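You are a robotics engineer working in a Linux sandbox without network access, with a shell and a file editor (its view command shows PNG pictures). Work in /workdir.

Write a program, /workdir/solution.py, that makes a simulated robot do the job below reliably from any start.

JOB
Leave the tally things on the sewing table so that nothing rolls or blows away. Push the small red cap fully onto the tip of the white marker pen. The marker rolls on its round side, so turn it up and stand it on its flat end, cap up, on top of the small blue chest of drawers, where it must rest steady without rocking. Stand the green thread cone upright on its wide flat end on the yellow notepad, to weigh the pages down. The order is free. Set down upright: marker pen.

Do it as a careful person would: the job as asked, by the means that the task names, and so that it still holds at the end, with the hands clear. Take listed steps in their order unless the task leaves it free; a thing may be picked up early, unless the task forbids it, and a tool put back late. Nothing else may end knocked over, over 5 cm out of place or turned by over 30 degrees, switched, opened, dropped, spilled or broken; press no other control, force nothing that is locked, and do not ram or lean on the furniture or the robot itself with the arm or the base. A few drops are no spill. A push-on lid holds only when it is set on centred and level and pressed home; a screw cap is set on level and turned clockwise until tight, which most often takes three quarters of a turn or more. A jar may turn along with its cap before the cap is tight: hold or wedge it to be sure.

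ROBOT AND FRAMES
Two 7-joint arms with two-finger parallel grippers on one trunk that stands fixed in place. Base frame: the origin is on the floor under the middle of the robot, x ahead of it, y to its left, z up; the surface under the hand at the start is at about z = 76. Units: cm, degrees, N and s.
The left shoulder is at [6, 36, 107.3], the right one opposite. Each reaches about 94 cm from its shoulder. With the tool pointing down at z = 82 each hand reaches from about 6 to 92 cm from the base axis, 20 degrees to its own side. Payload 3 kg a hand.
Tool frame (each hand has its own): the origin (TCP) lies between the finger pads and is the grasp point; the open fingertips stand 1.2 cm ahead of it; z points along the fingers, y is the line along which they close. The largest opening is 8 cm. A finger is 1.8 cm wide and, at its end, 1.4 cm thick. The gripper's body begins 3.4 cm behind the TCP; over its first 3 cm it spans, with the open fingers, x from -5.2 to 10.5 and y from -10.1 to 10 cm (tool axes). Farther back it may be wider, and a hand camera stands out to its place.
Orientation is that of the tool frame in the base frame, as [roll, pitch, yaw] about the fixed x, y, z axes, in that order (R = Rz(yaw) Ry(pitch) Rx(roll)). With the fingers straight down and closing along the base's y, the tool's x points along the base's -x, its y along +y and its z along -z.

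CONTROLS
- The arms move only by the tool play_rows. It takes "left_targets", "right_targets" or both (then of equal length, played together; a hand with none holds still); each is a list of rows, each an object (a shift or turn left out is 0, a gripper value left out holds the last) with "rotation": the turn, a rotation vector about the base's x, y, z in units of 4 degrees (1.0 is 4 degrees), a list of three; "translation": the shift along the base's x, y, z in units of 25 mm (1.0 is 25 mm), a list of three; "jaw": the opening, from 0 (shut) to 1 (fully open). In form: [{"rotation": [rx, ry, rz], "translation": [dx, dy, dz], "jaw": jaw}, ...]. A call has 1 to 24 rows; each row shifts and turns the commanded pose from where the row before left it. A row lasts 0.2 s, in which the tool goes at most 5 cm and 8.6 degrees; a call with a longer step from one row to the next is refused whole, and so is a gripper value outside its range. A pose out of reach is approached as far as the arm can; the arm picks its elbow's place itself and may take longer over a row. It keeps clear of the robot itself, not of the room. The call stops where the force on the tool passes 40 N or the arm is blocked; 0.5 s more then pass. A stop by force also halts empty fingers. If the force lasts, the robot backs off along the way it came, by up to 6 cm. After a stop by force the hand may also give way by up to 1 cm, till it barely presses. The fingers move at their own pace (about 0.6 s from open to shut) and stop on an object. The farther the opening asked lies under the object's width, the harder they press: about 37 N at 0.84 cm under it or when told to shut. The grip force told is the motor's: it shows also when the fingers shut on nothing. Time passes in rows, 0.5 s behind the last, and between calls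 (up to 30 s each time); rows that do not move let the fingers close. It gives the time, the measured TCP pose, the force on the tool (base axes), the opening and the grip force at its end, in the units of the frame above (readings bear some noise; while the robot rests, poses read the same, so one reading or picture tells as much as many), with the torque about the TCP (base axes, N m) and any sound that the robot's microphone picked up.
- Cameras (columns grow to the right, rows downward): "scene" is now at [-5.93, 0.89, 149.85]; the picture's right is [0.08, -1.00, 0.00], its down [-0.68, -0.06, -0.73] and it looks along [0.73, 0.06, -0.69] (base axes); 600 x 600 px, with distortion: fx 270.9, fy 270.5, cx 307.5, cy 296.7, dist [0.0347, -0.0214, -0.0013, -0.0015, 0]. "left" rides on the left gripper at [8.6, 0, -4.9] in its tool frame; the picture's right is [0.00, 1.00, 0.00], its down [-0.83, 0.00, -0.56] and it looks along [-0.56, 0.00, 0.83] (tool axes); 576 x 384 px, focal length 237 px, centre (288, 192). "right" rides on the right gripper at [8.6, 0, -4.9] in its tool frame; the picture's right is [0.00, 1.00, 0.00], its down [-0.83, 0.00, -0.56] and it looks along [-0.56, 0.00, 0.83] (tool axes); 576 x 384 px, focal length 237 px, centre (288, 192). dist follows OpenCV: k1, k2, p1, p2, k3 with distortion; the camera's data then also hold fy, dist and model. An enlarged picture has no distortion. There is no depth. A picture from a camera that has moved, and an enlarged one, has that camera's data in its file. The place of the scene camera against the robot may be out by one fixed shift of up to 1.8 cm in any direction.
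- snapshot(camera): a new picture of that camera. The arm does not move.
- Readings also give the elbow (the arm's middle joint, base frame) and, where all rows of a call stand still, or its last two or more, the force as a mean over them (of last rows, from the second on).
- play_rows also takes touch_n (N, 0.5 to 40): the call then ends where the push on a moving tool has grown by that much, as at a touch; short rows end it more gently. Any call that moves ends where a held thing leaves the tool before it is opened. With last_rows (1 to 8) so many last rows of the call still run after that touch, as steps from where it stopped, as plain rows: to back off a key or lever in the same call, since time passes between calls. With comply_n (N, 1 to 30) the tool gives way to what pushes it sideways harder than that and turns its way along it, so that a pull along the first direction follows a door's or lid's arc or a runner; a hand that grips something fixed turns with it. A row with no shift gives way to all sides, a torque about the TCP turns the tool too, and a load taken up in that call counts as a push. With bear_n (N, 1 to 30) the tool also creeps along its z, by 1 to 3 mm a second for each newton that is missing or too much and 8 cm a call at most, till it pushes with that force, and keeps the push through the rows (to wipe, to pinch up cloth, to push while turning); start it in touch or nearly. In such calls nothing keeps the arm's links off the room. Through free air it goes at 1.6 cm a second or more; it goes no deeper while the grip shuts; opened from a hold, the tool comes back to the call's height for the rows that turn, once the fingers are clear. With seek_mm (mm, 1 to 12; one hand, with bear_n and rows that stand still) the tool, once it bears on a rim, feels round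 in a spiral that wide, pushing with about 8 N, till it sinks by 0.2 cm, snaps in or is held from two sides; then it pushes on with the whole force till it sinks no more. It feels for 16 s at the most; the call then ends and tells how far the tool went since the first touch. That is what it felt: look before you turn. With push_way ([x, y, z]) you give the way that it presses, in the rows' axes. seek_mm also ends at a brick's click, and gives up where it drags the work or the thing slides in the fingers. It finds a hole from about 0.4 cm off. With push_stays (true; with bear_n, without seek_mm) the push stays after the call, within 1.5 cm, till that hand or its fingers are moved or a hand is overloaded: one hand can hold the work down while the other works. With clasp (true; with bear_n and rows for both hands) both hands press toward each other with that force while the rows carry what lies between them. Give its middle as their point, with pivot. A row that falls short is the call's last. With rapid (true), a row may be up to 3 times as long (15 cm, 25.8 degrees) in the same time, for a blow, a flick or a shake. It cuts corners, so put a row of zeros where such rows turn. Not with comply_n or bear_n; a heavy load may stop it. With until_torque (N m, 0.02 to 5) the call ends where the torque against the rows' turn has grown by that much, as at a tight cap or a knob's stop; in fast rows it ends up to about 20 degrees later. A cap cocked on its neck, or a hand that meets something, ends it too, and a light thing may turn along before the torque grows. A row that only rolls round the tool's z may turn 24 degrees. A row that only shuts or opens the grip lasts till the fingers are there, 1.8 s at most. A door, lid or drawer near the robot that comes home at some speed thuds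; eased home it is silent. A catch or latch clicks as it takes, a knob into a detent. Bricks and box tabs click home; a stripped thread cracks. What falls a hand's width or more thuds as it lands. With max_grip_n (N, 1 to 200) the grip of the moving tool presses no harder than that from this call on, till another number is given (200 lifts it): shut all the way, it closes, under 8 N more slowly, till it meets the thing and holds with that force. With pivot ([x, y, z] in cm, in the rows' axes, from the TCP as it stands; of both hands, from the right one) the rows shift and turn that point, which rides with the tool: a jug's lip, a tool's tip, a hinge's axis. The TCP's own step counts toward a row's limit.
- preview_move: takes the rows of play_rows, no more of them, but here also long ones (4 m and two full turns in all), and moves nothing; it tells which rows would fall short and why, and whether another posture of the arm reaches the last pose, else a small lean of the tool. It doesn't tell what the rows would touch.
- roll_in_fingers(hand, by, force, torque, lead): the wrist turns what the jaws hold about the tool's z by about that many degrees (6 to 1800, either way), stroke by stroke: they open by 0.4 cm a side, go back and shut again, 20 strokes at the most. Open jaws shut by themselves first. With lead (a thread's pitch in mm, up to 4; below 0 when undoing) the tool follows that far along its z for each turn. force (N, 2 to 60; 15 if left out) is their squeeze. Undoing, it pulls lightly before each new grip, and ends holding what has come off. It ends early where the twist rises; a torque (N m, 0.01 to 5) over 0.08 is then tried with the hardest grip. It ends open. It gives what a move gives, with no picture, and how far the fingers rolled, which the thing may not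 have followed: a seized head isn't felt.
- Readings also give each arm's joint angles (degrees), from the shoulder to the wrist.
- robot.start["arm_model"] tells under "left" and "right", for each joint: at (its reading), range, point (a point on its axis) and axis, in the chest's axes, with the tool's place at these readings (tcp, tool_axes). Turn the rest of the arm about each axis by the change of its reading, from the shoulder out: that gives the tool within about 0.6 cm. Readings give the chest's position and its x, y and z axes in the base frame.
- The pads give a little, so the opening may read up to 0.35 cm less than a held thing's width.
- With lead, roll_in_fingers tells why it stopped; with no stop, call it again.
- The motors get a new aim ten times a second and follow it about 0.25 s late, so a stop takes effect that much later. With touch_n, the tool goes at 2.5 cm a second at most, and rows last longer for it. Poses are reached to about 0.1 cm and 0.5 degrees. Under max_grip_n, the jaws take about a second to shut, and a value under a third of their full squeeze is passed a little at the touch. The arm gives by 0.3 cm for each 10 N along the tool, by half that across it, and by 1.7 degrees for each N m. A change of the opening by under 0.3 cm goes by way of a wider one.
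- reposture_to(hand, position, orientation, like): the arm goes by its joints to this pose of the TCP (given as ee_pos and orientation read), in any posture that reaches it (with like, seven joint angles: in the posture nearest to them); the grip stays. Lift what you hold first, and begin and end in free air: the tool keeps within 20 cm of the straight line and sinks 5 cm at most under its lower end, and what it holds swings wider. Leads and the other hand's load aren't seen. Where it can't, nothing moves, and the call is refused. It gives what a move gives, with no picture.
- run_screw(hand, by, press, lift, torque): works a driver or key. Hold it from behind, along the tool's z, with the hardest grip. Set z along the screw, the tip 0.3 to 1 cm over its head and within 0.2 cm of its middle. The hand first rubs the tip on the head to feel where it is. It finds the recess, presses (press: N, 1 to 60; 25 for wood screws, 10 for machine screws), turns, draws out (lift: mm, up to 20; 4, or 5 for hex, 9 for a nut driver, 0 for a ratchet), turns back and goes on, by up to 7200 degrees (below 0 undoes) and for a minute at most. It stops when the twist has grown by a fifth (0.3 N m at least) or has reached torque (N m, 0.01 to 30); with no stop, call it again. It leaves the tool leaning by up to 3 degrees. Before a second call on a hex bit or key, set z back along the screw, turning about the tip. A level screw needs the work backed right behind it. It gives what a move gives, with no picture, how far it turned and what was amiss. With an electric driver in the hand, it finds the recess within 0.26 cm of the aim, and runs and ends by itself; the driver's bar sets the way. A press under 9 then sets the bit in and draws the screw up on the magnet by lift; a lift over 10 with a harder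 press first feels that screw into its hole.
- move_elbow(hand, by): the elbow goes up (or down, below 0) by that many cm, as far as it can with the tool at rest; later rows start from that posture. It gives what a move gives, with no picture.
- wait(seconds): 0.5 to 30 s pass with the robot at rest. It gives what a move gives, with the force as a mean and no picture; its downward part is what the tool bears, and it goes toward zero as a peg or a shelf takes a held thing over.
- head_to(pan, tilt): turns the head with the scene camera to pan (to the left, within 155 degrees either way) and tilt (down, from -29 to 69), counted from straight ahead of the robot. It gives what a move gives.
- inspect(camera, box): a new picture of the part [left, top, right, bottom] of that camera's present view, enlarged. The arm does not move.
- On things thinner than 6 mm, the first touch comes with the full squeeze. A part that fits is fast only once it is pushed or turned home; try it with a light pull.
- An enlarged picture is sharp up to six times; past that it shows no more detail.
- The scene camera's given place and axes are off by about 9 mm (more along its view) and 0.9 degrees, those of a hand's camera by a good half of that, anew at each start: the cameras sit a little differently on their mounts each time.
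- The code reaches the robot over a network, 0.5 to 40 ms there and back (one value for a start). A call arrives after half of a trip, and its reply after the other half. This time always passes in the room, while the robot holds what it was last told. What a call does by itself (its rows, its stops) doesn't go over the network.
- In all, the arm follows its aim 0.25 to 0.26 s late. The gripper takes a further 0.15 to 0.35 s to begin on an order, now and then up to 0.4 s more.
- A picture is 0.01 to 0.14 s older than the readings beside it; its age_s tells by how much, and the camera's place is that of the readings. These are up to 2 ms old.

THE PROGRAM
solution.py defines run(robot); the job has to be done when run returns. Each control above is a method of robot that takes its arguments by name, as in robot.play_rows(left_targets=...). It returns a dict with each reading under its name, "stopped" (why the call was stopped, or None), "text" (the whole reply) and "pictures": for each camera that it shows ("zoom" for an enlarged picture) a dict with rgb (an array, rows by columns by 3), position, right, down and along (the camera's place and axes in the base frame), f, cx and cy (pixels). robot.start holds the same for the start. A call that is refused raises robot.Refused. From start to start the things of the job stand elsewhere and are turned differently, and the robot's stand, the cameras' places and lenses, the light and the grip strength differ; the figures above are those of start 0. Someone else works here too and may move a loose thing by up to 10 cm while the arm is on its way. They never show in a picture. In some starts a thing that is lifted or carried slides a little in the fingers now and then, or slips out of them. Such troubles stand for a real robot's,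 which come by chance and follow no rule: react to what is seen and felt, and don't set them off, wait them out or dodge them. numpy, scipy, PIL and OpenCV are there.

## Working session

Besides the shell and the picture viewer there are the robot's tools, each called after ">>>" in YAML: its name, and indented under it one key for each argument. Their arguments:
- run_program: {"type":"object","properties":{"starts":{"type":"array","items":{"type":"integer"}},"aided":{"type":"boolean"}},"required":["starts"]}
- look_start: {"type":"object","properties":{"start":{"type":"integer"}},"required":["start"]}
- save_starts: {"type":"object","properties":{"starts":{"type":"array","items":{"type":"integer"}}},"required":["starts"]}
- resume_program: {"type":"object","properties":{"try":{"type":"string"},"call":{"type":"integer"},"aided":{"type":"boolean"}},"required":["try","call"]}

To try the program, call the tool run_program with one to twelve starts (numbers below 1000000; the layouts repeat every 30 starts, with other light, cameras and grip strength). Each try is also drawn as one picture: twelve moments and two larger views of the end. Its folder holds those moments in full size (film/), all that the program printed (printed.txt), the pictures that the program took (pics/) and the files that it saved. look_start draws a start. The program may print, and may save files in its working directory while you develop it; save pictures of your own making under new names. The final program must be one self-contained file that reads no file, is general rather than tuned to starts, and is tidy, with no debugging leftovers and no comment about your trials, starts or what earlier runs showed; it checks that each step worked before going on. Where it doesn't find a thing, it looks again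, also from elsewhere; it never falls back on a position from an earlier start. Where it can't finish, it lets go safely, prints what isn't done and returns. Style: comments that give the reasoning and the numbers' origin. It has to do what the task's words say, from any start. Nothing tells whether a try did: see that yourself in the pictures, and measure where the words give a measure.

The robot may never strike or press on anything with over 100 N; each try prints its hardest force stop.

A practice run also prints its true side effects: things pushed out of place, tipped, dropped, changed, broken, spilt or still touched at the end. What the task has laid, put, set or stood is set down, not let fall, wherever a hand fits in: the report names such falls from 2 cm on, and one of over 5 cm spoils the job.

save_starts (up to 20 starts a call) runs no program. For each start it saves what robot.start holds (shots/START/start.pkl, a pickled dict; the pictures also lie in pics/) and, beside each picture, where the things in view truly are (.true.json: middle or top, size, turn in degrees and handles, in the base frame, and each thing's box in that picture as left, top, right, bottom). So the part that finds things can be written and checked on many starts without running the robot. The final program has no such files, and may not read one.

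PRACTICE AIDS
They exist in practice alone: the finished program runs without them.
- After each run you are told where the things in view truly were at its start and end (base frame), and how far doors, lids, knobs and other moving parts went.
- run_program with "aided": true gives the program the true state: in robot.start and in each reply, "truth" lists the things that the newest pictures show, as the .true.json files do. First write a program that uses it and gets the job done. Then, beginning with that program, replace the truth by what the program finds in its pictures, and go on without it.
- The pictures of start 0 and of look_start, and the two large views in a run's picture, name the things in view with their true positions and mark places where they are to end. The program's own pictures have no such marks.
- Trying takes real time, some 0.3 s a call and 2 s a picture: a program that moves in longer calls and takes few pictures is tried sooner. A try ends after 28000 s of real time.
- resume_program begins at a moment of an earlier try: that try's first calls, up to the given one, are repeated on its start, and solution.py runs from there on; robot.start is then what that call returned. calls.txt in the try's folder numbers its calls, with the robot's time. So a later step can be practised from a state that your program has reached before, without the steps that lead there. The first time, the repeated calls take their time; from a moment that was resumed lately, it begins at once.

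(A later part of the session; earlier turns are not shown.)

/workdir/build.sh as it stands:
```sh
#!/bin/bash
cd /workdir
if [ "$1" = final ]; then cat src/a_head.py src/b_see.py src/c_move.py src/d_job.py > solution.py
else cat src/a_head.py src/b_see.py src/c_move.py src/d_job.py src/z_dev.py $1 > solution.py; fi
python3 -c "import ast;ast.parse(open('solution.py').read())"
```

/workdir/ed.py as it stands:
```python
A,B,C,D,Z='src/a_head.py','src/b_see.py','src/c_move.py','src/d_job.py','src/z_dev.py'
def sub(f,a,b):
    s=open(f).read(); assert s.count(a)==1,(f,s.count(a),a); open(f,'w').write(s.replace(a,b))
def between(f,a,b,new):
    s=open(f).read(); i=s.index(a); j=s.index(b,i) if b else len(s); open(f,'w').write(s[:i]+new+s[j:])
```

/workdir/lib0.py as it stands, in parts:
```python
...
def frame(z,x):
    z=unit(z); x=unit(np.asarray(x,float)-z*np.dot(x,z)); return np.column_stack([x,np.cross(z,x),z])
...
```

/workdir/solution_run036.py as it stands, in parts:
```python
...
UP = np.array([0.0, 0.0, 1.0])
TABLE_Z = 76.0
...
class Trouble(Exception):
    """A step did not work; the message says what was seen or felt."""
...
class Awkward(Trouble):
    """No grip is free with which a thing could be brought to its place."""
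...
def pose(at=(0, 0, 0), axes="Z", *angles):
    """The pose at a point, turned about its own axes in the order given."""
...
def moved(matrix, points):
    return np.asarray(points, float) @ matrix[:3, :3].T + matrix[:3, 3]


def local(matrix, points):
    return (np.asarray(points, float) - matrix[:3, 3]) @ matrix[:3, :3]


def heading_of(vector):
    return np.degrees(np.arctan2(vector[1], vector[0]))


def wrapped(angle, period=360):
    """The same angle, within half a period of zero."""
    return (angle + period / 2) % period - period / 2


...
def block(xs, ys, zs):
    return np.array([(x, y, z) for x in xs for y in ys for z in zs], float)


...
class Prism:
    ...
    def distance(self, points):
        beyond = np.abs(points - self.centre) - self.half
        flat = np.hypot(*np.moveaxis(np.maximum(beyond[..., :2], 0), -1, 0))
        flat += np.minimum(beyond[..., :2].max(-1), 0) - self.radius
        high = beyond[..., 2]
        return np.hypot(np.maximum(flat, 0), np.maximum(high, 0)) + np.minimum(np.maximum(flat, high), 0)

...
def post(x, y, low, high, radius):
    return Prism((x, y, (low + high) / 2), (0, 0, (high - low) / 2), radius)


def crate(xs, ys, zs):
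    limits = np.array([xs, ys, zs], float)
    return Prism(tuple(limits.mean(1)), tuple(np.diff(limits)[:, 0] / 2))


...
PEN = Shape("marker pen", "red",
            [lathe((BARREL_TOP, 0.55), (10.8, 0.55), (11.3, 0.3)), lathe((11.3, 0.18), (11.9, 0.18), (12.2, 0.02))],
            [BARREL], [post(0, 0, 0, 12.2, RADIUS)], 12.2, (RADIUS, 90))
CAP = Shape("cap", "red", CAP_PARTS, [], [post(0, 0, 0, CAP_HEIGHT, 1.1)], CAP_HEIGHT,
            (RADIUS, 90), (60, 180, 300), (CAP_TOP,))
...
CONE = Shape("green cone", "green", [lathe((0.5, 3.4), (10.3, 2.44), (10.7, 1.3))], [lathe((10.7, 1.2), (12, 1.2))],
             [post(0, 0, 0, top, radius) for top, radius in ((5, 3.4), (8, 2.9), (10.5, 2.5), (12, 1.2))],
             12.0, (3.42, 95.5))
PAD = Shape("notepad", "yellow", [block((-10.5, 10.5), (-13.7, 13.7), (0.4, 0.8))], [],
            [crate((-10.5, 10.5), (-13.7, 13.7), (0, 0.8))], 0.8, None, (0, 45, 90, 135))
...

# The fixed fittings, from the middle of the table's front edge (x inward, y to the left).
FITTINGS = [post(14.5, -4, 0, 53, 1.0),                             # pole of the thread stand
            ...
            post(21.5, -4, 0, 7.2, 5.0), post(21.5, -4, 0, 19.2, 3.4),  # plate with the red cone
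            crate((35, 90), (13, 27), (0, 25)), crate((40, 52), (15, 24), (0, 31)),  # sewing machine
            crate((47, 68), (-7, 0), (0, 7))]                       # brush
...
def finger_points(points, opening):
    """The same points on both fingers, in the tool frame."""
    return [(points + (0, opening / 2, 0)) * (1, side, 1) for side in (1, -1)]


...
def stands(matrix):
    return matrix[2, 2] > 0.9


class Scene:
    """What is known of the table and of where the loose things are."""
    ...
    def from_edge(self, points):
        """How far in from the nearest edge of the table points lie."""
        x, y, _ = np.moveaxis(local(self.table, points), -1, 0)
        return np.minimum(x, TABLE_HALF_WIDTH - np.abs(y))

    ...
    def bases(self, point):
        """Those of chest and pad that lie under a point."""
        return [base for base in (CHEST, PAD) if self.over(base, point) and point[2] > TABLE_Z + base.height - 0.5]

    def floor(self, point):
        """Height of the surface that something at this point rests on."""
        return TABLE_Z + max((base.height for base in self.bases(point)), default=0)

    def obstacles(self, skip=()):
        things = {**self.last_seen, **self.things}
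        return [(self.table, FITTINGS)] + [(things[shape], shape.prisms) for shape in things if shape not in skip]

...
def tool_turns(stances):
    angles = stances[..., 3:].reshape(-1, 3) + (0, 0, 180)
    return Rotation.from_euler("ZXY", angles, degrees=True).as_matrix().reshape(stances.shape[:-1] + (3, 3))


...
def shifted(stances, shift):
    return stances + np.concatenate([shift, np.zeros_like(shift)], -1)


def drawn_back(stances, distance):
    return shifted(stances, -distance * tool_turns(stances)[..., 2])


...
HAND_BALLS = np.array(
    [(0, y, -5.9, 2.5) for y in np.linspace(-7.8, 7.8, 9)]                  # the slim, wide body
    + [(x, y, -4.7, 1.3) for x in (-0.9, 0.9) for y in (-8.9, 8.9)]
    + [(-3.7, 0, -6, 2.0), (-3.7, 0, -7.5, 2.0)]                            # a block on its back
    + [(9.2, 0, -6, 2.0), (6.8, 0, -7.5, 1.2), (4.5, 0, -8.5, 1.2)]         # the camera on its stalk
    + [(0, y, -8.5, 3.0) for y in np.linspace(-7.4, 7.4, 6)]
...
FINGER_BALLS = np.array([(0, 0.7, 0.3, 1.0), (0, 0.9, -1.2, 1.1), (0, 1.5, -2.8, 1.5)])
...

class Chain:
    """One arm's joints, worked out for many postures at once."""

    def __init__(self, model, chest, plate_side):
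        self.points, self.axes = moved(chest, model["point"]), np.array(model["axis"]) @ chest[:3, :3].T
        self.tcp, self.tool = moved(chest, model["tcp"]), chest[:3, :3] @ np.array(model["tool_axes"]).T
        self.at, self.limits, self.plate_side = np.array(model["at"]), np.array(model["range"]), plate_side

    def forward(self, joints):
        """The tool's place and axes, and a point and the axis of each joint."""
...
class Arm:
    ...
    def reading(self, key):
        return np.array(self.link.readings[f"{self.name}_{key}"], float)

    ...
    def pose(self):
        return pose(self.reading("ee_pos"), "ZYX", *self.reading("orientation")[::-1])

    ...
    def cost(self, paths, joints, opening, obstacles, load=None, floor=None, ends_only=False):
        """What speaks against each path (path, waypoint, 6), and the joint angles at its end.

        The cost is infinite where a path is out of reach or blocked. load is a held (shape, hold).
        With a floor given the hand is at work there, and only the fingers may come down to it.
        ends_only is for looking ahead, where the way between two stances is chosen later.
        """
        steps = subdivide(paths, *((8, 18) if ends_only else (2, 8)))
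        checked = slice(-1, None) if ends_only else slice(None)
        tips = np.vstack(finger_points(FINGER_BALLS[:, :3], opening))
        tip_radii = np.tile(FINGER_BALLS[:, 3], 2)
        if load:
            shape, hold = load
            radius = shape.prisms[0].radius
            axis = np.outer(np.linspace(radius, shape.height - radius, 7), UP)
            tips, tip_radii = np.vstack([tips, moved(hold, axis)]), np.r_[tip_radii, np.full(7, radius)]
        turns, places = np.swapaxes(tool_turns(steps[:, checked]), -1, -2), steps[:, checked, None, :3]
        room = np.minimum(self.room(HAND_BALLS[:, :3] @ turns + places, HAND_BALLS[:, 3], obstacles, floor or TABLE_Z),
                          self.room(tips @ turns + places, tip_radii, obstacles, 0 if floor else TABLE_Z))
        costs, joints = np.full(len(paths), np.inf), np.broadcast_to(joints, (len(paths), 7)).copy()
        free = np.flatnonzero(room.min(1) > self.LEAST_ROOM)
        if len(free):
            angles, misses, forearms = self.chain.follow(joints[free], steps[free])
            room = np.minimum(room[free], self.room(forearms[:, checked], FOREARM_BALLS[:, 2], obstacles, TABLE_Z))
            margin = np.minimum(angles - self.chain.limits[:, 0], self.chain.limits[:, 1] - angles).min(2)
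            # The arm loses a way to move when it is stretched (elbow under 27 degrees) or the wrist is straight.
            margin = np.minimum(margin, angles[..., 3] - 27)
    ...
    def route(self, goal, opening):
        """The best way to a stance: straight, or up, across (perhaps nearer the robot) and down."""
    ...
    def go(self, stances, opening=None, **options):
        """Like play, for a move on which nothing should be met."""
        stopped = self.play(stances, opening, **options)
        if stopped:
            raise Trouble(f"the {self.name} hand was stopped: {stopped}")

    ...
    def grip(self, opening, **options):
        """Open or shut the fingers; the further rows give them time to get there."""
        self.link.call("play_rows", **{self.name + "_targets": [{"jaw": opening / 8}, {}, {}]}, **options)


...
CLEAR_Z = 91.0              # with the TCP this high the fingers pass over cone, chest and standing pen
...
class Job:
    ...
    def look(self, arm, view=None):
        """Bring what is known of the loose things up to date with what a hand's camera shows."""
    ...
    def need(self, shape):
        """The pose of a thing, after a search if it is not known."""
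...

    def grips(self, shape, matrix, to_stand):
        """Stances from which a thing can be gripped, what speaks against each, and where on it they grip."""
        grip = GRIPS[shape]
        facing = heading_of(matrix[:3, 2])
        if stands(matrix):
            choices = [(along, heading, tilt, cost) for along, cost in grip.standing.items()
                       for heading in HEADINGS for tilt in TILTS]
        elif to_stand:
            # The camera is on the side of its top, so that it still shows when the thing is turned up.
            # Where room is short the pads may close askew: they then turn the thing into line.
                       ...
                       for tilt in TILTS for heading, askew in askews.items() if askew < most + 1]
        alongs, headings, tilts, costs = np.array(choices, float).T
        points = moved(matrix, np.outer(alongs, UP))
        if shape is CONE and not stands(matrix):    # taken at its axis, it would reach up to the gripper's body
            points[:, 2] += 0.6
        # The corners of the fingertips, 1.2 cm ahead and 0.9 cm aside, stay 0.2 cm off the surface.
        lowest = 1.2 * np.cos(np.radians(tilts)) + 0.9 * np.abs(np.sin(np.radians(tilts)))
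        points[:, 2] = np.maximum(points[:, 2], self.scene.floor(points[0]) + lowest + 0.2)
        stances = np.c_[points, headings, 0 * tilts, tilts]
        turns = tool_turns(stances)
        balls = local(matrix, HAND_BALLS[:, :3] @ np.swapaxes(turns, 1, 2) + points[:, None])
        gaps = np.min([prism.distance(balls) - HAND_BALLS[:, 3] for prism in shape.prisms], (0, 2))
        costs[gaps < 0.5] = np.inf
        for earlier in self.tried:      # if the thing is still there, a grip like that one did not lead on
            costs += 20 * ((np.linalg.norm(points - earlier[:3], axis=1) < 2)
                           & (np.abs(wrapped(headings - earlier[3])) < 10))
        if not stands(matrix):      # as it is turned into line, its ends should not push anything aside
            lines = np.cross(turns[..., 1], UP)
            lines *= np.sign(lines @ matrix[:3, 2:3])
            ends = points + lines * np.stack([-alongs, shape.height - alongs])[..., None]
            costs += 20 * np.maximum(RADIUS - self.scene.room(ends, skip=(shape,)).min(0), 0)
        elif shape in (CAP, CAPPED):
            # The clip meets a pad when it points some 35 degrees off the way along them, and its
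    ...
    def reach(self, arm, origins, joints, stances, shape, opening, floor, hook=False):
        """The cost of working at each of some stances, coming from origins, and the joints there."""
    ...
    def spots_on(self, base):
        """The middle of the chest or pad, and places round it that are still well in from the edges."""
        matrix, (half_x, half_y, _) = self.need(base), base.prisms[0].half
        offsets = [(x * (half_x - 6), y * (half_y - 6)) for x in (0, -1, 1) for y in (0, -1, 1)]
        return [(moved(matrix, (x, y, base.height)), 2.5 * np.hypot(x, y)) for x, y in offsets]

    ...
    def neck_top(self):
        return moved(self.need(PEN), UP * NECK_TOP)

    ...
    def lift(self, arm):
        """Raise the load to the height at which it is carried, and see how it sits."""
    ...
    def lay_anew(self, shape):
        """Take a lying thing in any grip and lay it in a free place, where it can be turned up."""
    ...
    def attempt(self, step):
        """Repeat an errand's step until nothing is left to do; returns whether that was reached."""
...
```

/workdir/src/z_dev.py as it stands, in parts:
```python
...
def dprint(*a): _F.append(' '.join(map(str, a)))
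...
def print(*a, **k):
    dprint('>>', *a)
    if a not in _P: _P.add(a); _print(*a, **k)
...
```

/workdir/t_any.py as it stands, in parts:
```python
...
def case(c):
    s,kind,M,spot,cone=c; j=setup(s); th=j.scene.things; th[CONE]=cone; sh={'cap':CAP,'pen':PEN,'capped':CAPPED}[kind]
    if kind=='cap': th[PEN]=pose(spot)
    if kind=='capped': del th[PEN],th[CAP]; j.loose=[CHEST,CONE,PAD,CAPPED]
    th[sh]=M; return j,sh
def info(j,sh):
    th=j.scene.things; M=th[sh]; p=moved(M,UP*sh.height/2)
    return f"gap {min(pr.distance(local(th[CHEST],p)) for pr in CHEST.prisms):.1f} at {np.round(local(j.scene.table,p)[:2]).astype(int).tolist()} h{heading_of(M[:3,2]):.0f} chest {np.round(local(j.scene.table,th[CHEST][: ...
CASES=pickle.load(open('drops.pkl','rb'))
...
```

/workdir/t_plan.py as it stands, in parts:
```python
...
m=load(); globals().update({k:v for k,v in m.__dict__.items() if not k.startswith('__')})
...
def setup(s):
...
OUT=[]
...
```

```bash
cd /workdir && export OMP_NUM_THREADS=1 && cat > e28.py <<'EOF'
from ed import *
between(A,'# The fixed fittings, from the middle','            crate((35, 90)','''# The fixed fittings, from the middle of the table's front edge (x inward, y to the left), with 0.4 cm to
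# spare. The thread stand's plates begin at 6.2 cm, but a hand under them needs 2.5 cm to lift a thing.
FITTINGS = [post(14.3, -4, 0, 53, 1.0), post(14.3, -4, 0, 0.5, 2.3),    # pole and foot of the thread stand
            crate((6.8, 21.8), (-4.7, -3.3), (3, 6.5)), crate((4, 26), (-5, -3), (49.5, 51.5)),     # its cross arms
            post(6.8, -4, 3.7, 7.2, 4.9), post(6.8, -4, 7, 14.2, 0.7),      # empty plate and spindle
            post(21.8, -4, 3.7, 7.2, 4.9), post(21.8, -4, 7, 19.2, 3.5),    # plate with the red cone
''')
sub(D,'''        stances = np.c_[points, headings, 0 * tilts, tilts]
        turns = tool_turns(stances)
        balls = local(matrix, HAND_BALLS[:, :3] @ np.swapaxes(turns, 1, 2) + points[:, None])
''','''        stances = np.c_[points, headings, 0 * tilts, tilts]
        if not to_stand and not stands(matrix):
            stances = self.sidestep(shape, matrix, stances)
            costs += 4 * np.linalg.norm(stances[:, :3] - points, axis=1)
        points, turns = stances[:, :3], tool_turns(stances)
        balls = local(matrix, HAND_BALLS[:, :3] @ np.swapaxes(turns, 1, 2) + points[:, None])
''')
sub(D,'''    def grips(self, shape, matrix, to_stand):
''','''    def sidestep(self, shape, matrix, stances):
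        """Shift grips of the wide open fingers off a lying thing's middle, where that gives the hand room.

        So it is got out of a corner: as the fingers shut, they sweep in what lies between them.
        """
        offsets = block((0, -0.6, 0.6, -1.2, 1.2), (0, -1.3, 1.3, -2.6, 2.6), (0,))
        level = np.swapaxes(tool_turns(stances * (1, 1, 1, 1, 0, 0)), 1, 2)
        options = shifted(stances[:, None], offsets @ level)
        places, turns = options[..., None, :3], tool_turns(stances)[:, None]
        balls = np.vstack([HAND_BALLS, *finger_balls(8.0)])
        room = self.scene.room(balls[:, :3] @ np.swapaxes(turns, 2, 3) + places,
                               skip=(shape, *self.scene.bases(matrix[:3, 3]))) - balls[:, 3]
        costs = 30 * np.exp(-room.min(2) / 1.2) + 4 * np.linalg.norm(offsets, axis=1)
        # Its axis has to cross the pads, which are 1.8 cm wide, and the fingers have to come down beside it.
        axis = moved(matrix, np.outer(np.linspace(0.6, shape.height - 0.6, 25), UP))
        ahead, aside, _ = np.moveaxis(np.abs((axis - places) @ turns), -1, 0)
        radius = shape.prisms[0].radius
        caught = (ahead < 0.7).any(2) & ((aside < 3.8 - radius) | (ahead > 1.2 + radius)).all(2)
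        costs[~caught & offsets.any(1)] = np.inf
        return options[np.arange(len(options)), costs.argmin(1)]

    def grips(self, shape, matrix, to_stand):
''')
sub(C,'''class Chain:
''','''def finger_balls(opening):
    """The balls that fill out both fingers, in the tool frame."""
    return np.vstack([np.c_[points, FINGER_BALLS[:, 3]] for points in finger_points(FINGER_BALLS[:, :3], opening)])


class Chain:
''')
sub(D,'np.vstack([HAND_BALLS, *finger_balls(8.0)])','np.vstack([HAND_BALLS, finger_balls(8.0)])')
sub(C,'''        tips = np.vstack(finger_points(FINGER_BALLS[:, :3], opening))
        tip_radii = np.tile(FINGER_BALLS[:, 3], 2)
''','''        tips = finger_balls(opening)
''')
sub(C,'''            tips, tip_radii = np.vstack([tips, moved(hold, axis)]), np.r_[tip_radii, np.full(7, radius)]
''','''            tips = np.vstack([tips, np.c_[moved(hold, axis), np.full(7, radius)]])
''')
sub(C,'self.room(tips @ turns + places, tip_radii, obstacles, 0 if floor else TABLE_Z))','self.room(tips[:, :3] @ turns + places, tips[:, 3], obstacles, 0 if floor else TABLE_Z))')
EOF
python3 e28.py && cat > t_rec.py <<'EOF'
"""whole recovery for chosen cases"""
import sys; IDS=sys.argv[1:]; sys.argv=[sys.argv[0],'src','cap']
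from t_any import *
import io,contextlib
def mk(s,pen,cap,h):
    j=setup(s); th=j.scene.things; th[CONE]=pose(j.spots_on(PAD)[0][0]); th[PEN]=pose(pen); th[CAP]=pose(cap,'ZY',h,90)@pose(-UP*2.35); return j,CAP
def give(self,arm):
    M=arm.pose@arm.hold; sh=arm.load; mid=moved(M,UP*sh.height/2); M=pose((*mid[:2],76.9),'ZY',heading_of(M[:3,2]),90)@pose(-UP*sh.height/2)
    self.scene.things[sh]=M; arm.load=arm.hold=None; arm.link.readings[arm.name+'_opening']=4.5
    arm.go([shifted(arm.aim,UP*np.clip(CLEAR_Z-arm.aim[2],4,12))]); OUT.append('LAID')
Job.give_up_load=give
Scene.forget=lambda s,sh:None
_take=Job.take
def take(self,shape,stages=None):
    M=self.scene.things[shape]; arm=_take(self,shape,stages)
    OUT.append(f"T:{shape.name[:6]}"+('' if stages else f"(any {arm.name[0]} h{arm.aim[3]:.0f} t{arm.aim[5]:.0f} mid{np.round(local(arm.pose,moved(M,UP*shape.height/2)),1).tolist()} askew{wrapped(arm.aim[3]-heading_of(M[:3,2]),180):.0f})")); return arm
Job.take=take
for i in IDS:
    j,sh={'a':lambda:mk(15,(65.2,35.8,76),(70.8,5.1,76.9),155),'b':lambda:mk(20,(68.9,34,76),(63.9,9.6,76.9),77)}.get(i,lambda:case(CASES[int(i)]))()
    text=info(j,sh); OUT.clear(); f=io.StringIO(); t0=time.time()
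    with contextlib.redirect_stdout(f): ok=j.attempt(j.marker_step)
    print(i,'ok' if ok else 'FAIL '+text+' '+f.getvalue().strip().splitlines()[-1][9:50],' '.join(o for o in OUT if o[:2] in('T:','LA','MI')),'%.0fs'%(time.time()-t0),flush=True)
EOF
(timeout 570 python3 t_rec.py a 75 253 311 11 95 167 418 > /tmp/r1.txt 2>&1 &  timeout 570 python3 t_rec.py b 100 309 366 169 39 107 321 > /tmp/r2.txt 2>&1; wait); cat /tmp/r1.txt /tmp/r2.txt
```

```text
a FAIL gap 14.9 at [14, 0] h155 chest [29, 22] 74 pen 31 no hand can take the cap where it has to  T:marker T:marker T:marker 74s
75 ok T:cap(any l h118 t45 mid[0.9, -1.3, 2.0] askew0) LAID T:cap 42s
253 ok T:cap(any l h-99 t-12 mid[-1.1, 1.2, 0.9] askew45) LAID T:cap 35s
311 ok T:cap(any l h122 t45 mid[0.4, -1.2, 1.5] askew45) LAID T:cap 42s
11 ok T:capped(any l h-182 t45 mid[3.4, -0.1, 4.5] askew15) LAID T:capped 47s
95 ok T:capped(any l h-176 t45 mid[3.5, 2.6, 4.6] askew0) LAID T:capped 62s
167 ok T:capped(any l h-25 t-12 mid[-4.9, 1.0, 1.7] askew-30) LAID T:capped 64s
418 ok T:capped(any l h90 t45 mid[3.5, -2.6, 4.6] askew0) LAID T:capped 63s
b ok T:cap(any l h122 t45 mid[0.2, -1.4, 1.3] askew45) LAID T:cap 46s
100 FAIL gap 35.2 at [4, -7] h-52 chest [28, 32] -19 pen 24 there is no free way for the right hand. T:cap(any r h-97 t45 mid[0.7, 0.7, 1.8] askew-45) LAID T:cap LAID T:cap LAID T:cap LAID T:cap LAID 90s
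309 ok T:marker T:cap(any l h-103 t-25 mid[-1.5, 1.1, 1.6] askew15) LAID T:cap 62s
366 ok T:cap(any l h-155 t45 mid[0.4, 1.2, 1.5] askew-30) LAID T:cap 32s
169 ok T:marker T:cap(any l h-94 t-25 mid[-1.3, -0.6, 1.5] askew45) LAID T:cap 57s
39 ok T:capped(any l h-91 t-25 mid[-0.5, -1.5, 1.1] askew60) T:capped 78s
107 FAIL gap 1.5 at [22, 23] h160 chest [28, 32] -19 no hand can take the marker pen where it  T:cap T:cap T:cap 114s
```

```bash
cd /workdir && export OMP_NUM_THREADS=1 && cat /tmp/r2.txt | tail -1 && cat > t_a.py <<'EOF'
import sys; sys.argv=[sys.argv[0],sys.argv[1],'cap']
from t_any import *
np.set_printoptions(precision=2)
def mk(s,pen,cap,h):
    j=setup(s); th=j.scene.things; th[CONE]=pose(j.spots_on(PAD)[0][0]); th[PEN]=pose(pen); th[CAP]=pose(cap,'ZY',h,90)@pose(-UP*2.35); return j
j=mk(15,(65.2,35.8,76),(70.8,5.1,76.9),155); M=j.scene.things[CAP]
m.TILTS=(-28,-25,-20,-12,0,15,30,45,49)
st,c,al=j.grips(CAP,M,False)
B=np.vstack([HAND_BALLS,finger_balls(8.)]); P=B[:,:3]@np.swapaxes(tool_turns(st),1,2)+st[:,None,:3]
g=j.scene.room(P,skip=(CAP,)); fl=P[...,2]-76; fl[:,len(HAND_BALLS):]=9; r=np.minimum(g,fl)-B[:,3]
for i in np.argsort(-r.min(1))[:14]:
    if abs(st[i,3])<=180: k=r[i].argmin(); print(local(j.scene.table,st[i,:3]),st[i,3:],'room %.2f'%r[i].min(),B[k],local(j.scene.table,P[i,k]),c[i].round())
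EOF
python3 t_a.py src; python3 t_a.py thin
```

```text
107 FAIL gap 1.5 at [22, 23] h160 chest [28, 32] -19 no hand can take the marker pen where it  T:cap T:cap T:cap 114s
[12.93  1.65  1.68] [95.  0. 45.] room 0.60 [ 9.2  0.  -6.   2. ] [13.12 -0.6  12.43] 38.0
[12.93  1.65  1.67] [95.  0. 49.] room 0.58 [  0.   -6.6 -13.    3.4] [18.64 12.   10.2 ] 39.0
[14.22  1.77  1.68] [-85.   0. -28.] room 0.39 [-0.9 -8.9 -4.7  1.3] [5.23 2.4  6.25] 39.0
[12.54  1.12  1.67] [95.  0. 49.] room 0.35 [ 0.   4.9 -1.2  1.1] [7.58 1.59 2.45] 38.0
[12.54  1.12  1.68] [95.  0. 45.] room 0.21 [ 0.   5.5 -2.8  1.5] [6.88 2.61 3.66] 38.0
[13.56  1.36  1.68] [95.  0. 45.] room 0.15 [ 9.2  0.  -6.   2. ] [13.76 -0.9  12.43] 35.0
[14.22  1.77  1.67] [-85.   0. -25.] room 0.15 [-0.9 -8.9 -4.7  1.3] [5.25 2.16 6.31] 38.0
[13.61  0.76  1.67] [95.  0. 49.] room 0.10 [ 0.   5.5 -2.8  1.5] [7.95 2.39 3.5 ] 34.0
[13.17  0.82  1.67] [95.  0. 49.] room 0.10 [ 0.   5.5 -2.8  1.5] [7.51 2.45 3.5 ] 41.0
[13.56  1.36  1.68] [-85.   0. -28.] room -0.10 [ 0.  -5.5 -2.8  1.5] [7.97 2.19 4.15] 33.0
[13.84  2.03  1.67] [110.   0.  49.] room -0.14 [ 0.   5.5 -2.8  1.5] [7.95 2.14 3.5 ] 30.0
[13.83  1.23  1.68] [-85.   0. -28.] room -0.17 [ 0.  -5.5 -2.8  1.5] [8.24 2.06 4.15] 33.0
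[13.56  1.36  1.67] [-85.   0. -25.] room -0.23 [ 0.  -5.5 -2.8  1.5] [7.98 2.06 4.21] 33.0
[12.93  1.65  1.64] [-85.   0. -20.] room -0.24 [ 0.  -5.5 -2.8  1.5] [7.36 2.13 4.27] 35.0
[12.54  1.12  1.67] [95.  0. 49.] room 0.81 [-3.7  0.  -6.   2. ] [11.93  8.05  2.81] 38.0
[12.98  1.06  1.67] [95.  0. 49.] room 0.63 [  0.   -6.6 -13.    3.4] [18.7  11.41 10.2 ] 37.0
[12.93  1.65  1.68] [95.  0. 45.] room 0.60 [ 9.2  0.  -6.   2. ] [13.12 -0.6  12.43] 38.0
[12.93  1.65  1.68] [-85.   0. -28.] room 0.50 [ 0.   -5.85 -5.9   2.5 ] [6.86 3.9  6.89] 36.0
[13.17  0.82  1.67] [95.  0. 49.] room 0.47 [ 9.2  0.  -6.   2. ] [13.3  -0.68 12.55] 41.0
[12.62  1.59  1.67] [110.   0.  49.] room 0.39 [ 0.9  8.9 -4.7  1.3] [3.24 1.32 5.43] 28.0
[12.54  1.12  1.68] [95.  0. 45.] room 0.26 [ 9.2  0.  -6.   2. ] [12.73 -1.14 12.43] 38.0
[12.93  1.65  1.67] [-85.   0. -25.] room 0.23 [ 0.   -5.85 -5.9   2.5 ] [6.88 3.63 7.02] 36.0
[13.61  0.76  1.67] [95.  0. 49.] room 0.16 [  0.   -6.6 -13.    3.4] [19.33 11.11 10.2 ] 34.0
[13.56  1.36  1.68] [95.  0. 45.] room 0.15 [ 9.2  0.  -6.   2. ] [13.76 -0.9  12.43] 35.0
[13.56  1.36  1.68] [-85.   0. -28.] room 0.14 [ 0.  -7.8 -5.9  2.5] [5.55 3.44 6.89] 33.0
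[12.62  1.59  1.68] [110.   0.  45.] room 0.06 [ 0.9  8.9 -4.7  1.3] [3.34 1.07 5.64] 27.0
[13.83  1.23  1.68] [-85.   0. -28.] room -0.02 [ 0.  -7.8 -5.9  2.5] [5.82 3.31 6.89] 33.0
[13.25  1.29  1.67] [110.   0.  49.] room -0.11 [ 0.9  8.9 -4.7  1.3] [3.88 1.03 5.43] 25.0
```

```bash
cd /workdir && cat src/x_lay2.py; echo ----; cat src/x_drop.py; echo; grep -n "Setback\|Not done" runs/032_start80/printed.txt | head
```

```text
# fault injection: let the cone, and later the cap, fall over at a random heading
_I = set()
def _topple(self, shape, stages, tilt_change, height, far):
    rng = np.random.default_rng(int(abs(self.link.robot.start['left_ee_pos'][0]) * 100) + len(_I))
    arm = self.take(shape, stages); self.lift(arm)
    here = local(self.scene.table, arm.aim[:3])
    for _ in range(300):
        p = arm.aim[:3] + np.r_[rng.uniform(far - 8, far), rng.uniform(-5, 5), 0]; p[2] = self.scene.floor(p) + height
        g = np.r_[p, rng.uniform(-200, 200), 0, arm.aim[5] + (tilt_change if arm.aim[5] > 5 else -tilt_change)]
        path = arm.route(g, 6) if np.isfinite(self.reach(arm, arm.aim, arm.reading('joint angles'), g[None], shape, 6, 76)[0][0]) else None
        if path is not None and self.scene.from_edge(p) > 9: break
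    else: _print('no injection'); raise Trouble('none')
    with suppress(Slid): arm.go(path)
    _print('INJECT', shape.name, arm.aim); dprint('INJECT', shape.name, arm.aim)
    arm.grip(8)
    raise Trouble('injected')
_cs, _cp = Job.cone_step, Job.cap_pen
def _cone(self):
    if CONE not in _I:
        _I.add(CONE); _topple(self, CONE, lambda: [(self.spots_on(PAD), 0)], -70, 8.5, 26)
    return _cs(self)
def _cap(self):
    if CAP not in _I:
        _I.add(CAP); _topple(self, CAP, lambda: [([(self.neck_top(), 0)], 0)], -55, 4.5, 8)
    return _cp(self)
Job.cone_step, Job.cap_pen = _cone, _cap
_ap = Job.approach; _J = set()
def _approach(self, shape, o, stages):
    if shape not in _J and not stands(self.need(shape)):
        if stages: raise Awkward(shape)
        _J.add(shape)
    return _ap(self, shape, o, stages)
Job.approach = _approach
----

# fault injection: lose the capped marker once, at some stage of its way
_call2 = Link.call
_I = {'k': 0, 'done': False}
def _icall(self, name, **k):
    r = _call2(self, name, **k)
    for arm in _S.get('arms', []):
        if arm.load is CAPPED and name == 'play_rows' and not _I['done']:
            _I['k'] += 1
            want = 2 + int(abs(self.robot.start['left_ee_pos'][0]) * 100) % 7
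            if _I['k'] >= want:
                _I['done'] = True
                dprint('INJECT at', _I['k'], arm.aim); _print('INJECT at', _I['k'], arm.aim)
                _call2(self, 'play_rows', **{arm.name + '_targets': [{'jaw': 0.3}, {}]})
                r = _call2(self, 'play_rows', **{arm.name + '_targets': [{'jaw': 0}, {}]})
    return r
Link.call = _icall

1:Setback: the green cone is no longer in the fingers.
2:Setback: the marker pen is out of sight, and a search needs empty hands.
3:Setback: no hand can take the cap where it has to go.
4:Setback: the marker pen is no longer in the fingers.
5:Setback: the marker pen has been moved.
6:Not done: the marker does not stand capped on the chest.
```

```bash
cd /workdir && cat > src/x_corner.py <<'EOF'

# fault injection: let the cap topple from the fingers toward the thread stand or the chest
_I = set()
Job.cone_step = lambda self: True
_cp = Job.cap_pen
def _cap(self):
    if CAP in _I: return _cp(self)
    _I.add(CAP)
    rng = np.random.default_rng(int(abs(self.link.robot.start['left_ee_pos'][0]) * 100))
    arm = self.take(CAP, lambda: [([(self.neck_top(), 0)], 0)]); self.lift(arm)
    sc = self.scene; n = 6000
    p = moved(sc.table, np.c_[rng.uniform(6, 26, n), rng.uniform(0, 30, n), rng.uniform(2.6, 4.5, n)])
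    g = np.c_[p, rng.uniform(-200, 200, n), np.zeros(n), rng.choice([-35, -25, 45, 55], n)]
    axis = tool_turns(g) @ arm.hold[:3, 2]
    foot = p + tool_turns(g) @ arm.hold[:3, 3]
    ok = (axis[:, 2] < 0.85) & (foot[:, 2] > 76.9) & (np.linalg.norm((p - sc.things[PEN][:3, 3])[:, :2], axis=1) > 9)
    g, foot = g[ok], foot[ok]
    # as near to something as the hand can bring it
    tight = sum(np.exp(-np.min([pr.distance(local(M, foot + UP * 4)) for pr in prs], 0) / 4) for M, prs in sc.obstacles(skip=(PEN, PAD, CONE)))
    g = g[np.argsort(-tight)][:2500]
    c = self.reach(arm, arm.aim, arm.reading('joint angles'), g, CAP, 3.0, 76)[0]
    for goal in g[np.isfinite(c)][:30]:
        path = arm.route(drawn_back(goal, 7), 3.0)
        if path is not None: break
    else: _print('no injection'); raise Trouble('none')
    with suppress(Slid): arm.go(path); arm.go([goal], cm=1)
    _print('INJECT', local(sc.table, arm.aim[:3]), arm.aim[3:]); dprint('INJECT', arm.aim)
    arm.grip(3.0)
    sc.last_seen[CAP] = pose((*arm.aim[:2], 76)); arm.load = arm.hold = None
    arm.go([drawn_back(arm.aim, 7)], cm=1); self.look(arm)
    raise Trouble('injected')
Job.cap_pen = _cap
_tk = Job.take
def _take(self, shape, stages=None):
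    arm = _tk(self, shape, stages)
    if not stages: _print('ANY GRIP', shape.name, local(self.scene.table, arm.aim[:3]), arm.aim[3:], 'opening', arm.opening)
    return arm
Job.take = _take
EOF
cat > src/x_sweep.py <<'EOF'

# fault injection: topple the cap, then allow only far off-centre grips for cap and pen
import inspect as _ins
_I = set(); _J = {}
Job.cone_step = lambda self: True
_cp = Job.cap_pen
def _cap(self):
    if CAP in _I: return _cp(self)
    _I.add(CAP); rng = np.random.default_rng(int(abs(self.link.robot.start['left_ee_pos'][0]) * 100))
    arm = self.take(CAP, lambda: [([(self.neck_top(), 0)], 0)]); self.lift(arm)
    for _ in range(300):
        p = arm.aim[:3] + np.r_[rng.uniform(0, 8), rng.uniform(-5, 5), 0]; p[2] = self.scene.floor(p) + 4.0
        g = np.r_[p, rng.uniform(-200, 200), 0, arm.aim[5] + (-55 if arm.aim[5] > 5 else 55)]
        path = arm.route(g, 6) if np.isfinite(self.reach(arm, arm.aim, arm.reading('joint angles'), g[None], CAP, 6, 76)[0][0]) else None
        if path is not None and self.scene.from_edge(p) > 9: break
    else: _print('no injection'); raise Trouble('none')
    with suppress(Slid): arm.go(path)
    arm.grip(8); raise Trouble('injected')
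Job.cap_pen = _cap
_ap = Job.approach
def _approach(self, shape, o, stages):
    if shape in (CAP, PEN) and shape not in _J and not stands(self.need(shape)) and stages: raise Awkward(shape)
    return _ap(self, shape, o, stages)
Job.approach = _approach
_ss = Job.sidestep
def _sidestep(self, shape, matrix, stances):
    # a made-up post that drives the hand off the middle
    rng = np.random.default_rng(int(abs(self.link.robot.start['left_ee_pos'][0]) * 100) + 7 * (shape is CAP))
    want = np.array([rng.choice([-1.2, 1.2, 0.6, -0.6]), rng.choice([-2.6, 2.6]), 0])
    level = np.swapaxes(tool_turns(stances * (1, 1, 1, 1, 0, 0)), 1, 2); aim = stances[:, :3] + want @ level
    room = self.scene.room
    def fake(points, skip):
        tcp = (points[:, :, -6:-5] + points[:, :, -3:-2]) / 2
        return np.broadcast_to(-np.linalg.norm((tcp - aim[:, None, None])[..., :2], axis=-1), points.shape[:-1])
    self.scene.room = fake
    try: return _ss(self, shape, matrix, stances)
    finally: del self.scene.room
Job.sidestep = _sidestep
_gr = Job.grips
def _grips(self, shape, matrix, to_stand):
    st, c, al = _gr(self, shape, matrix, to_stand)
    if not to_stand and not stands(matrix):
        rng = np.random.default_rng(int(abs(self.link.robot.start['left_ee_pos'][0]) * 100) + 3 * (shape is CAP))
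        tilt, askew = rng.choice([45, -25, -12, 45]), rng.choice([0, 30, 45, 60, 75] if shape is CAP else [0, 15, 30, 45])
        off = np.linalg.norm((st[:, :3] - moved(matrix, np.outer(al, UP)))[:, :2], axis=1)
        c = np.where(np.isfinite(c), np.abs(st[:, 5] - tilt) + np.abs(np.abs(wrapped(st[:, 3] - heading_of(matrix[:3, 2]), 180)) - askew) + 30 * (off < 1), np.inf)
    return st, c, al
Job.grips = _grips
_tk = Job.take
def _take(self, shape, stages=None):
    if stages: return _tk(self, shape, stages)
    cf = self.confirm
    def confirm(arm, sh):
        r = cf(arm, sh); M = self.scene.things[sh]
        _J['text'] = f"{sh.name} mid {local(arm.pose, moved(M, UP * sh.height / 2))} tilt {arm.aim[5]:.0f} askew {wrapped(arm.aim[3] - heading_of(M[:3, 2]), 180):.0f}"; return r
    self.confirm = confirm
    try: arm = _tk(self, shape, stages)
    except Trouble as t: _print('SWEEP FAILED', _J.get('text'), t); _J[shape] = 1; raise
    finally: del self.confirm
    _J[shape] = 1; _print('SWEPT', _J['text'], 'opening', arm.opening); return arm
Job.take = _take
Job.make_way = lambda self, shape, _m=Job.make_way: self.lay_anew(shape) if shape not in _J else _m(self, shape)
EOF
./build.sh src/x_sweep.py
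```

```text
(no output)
```

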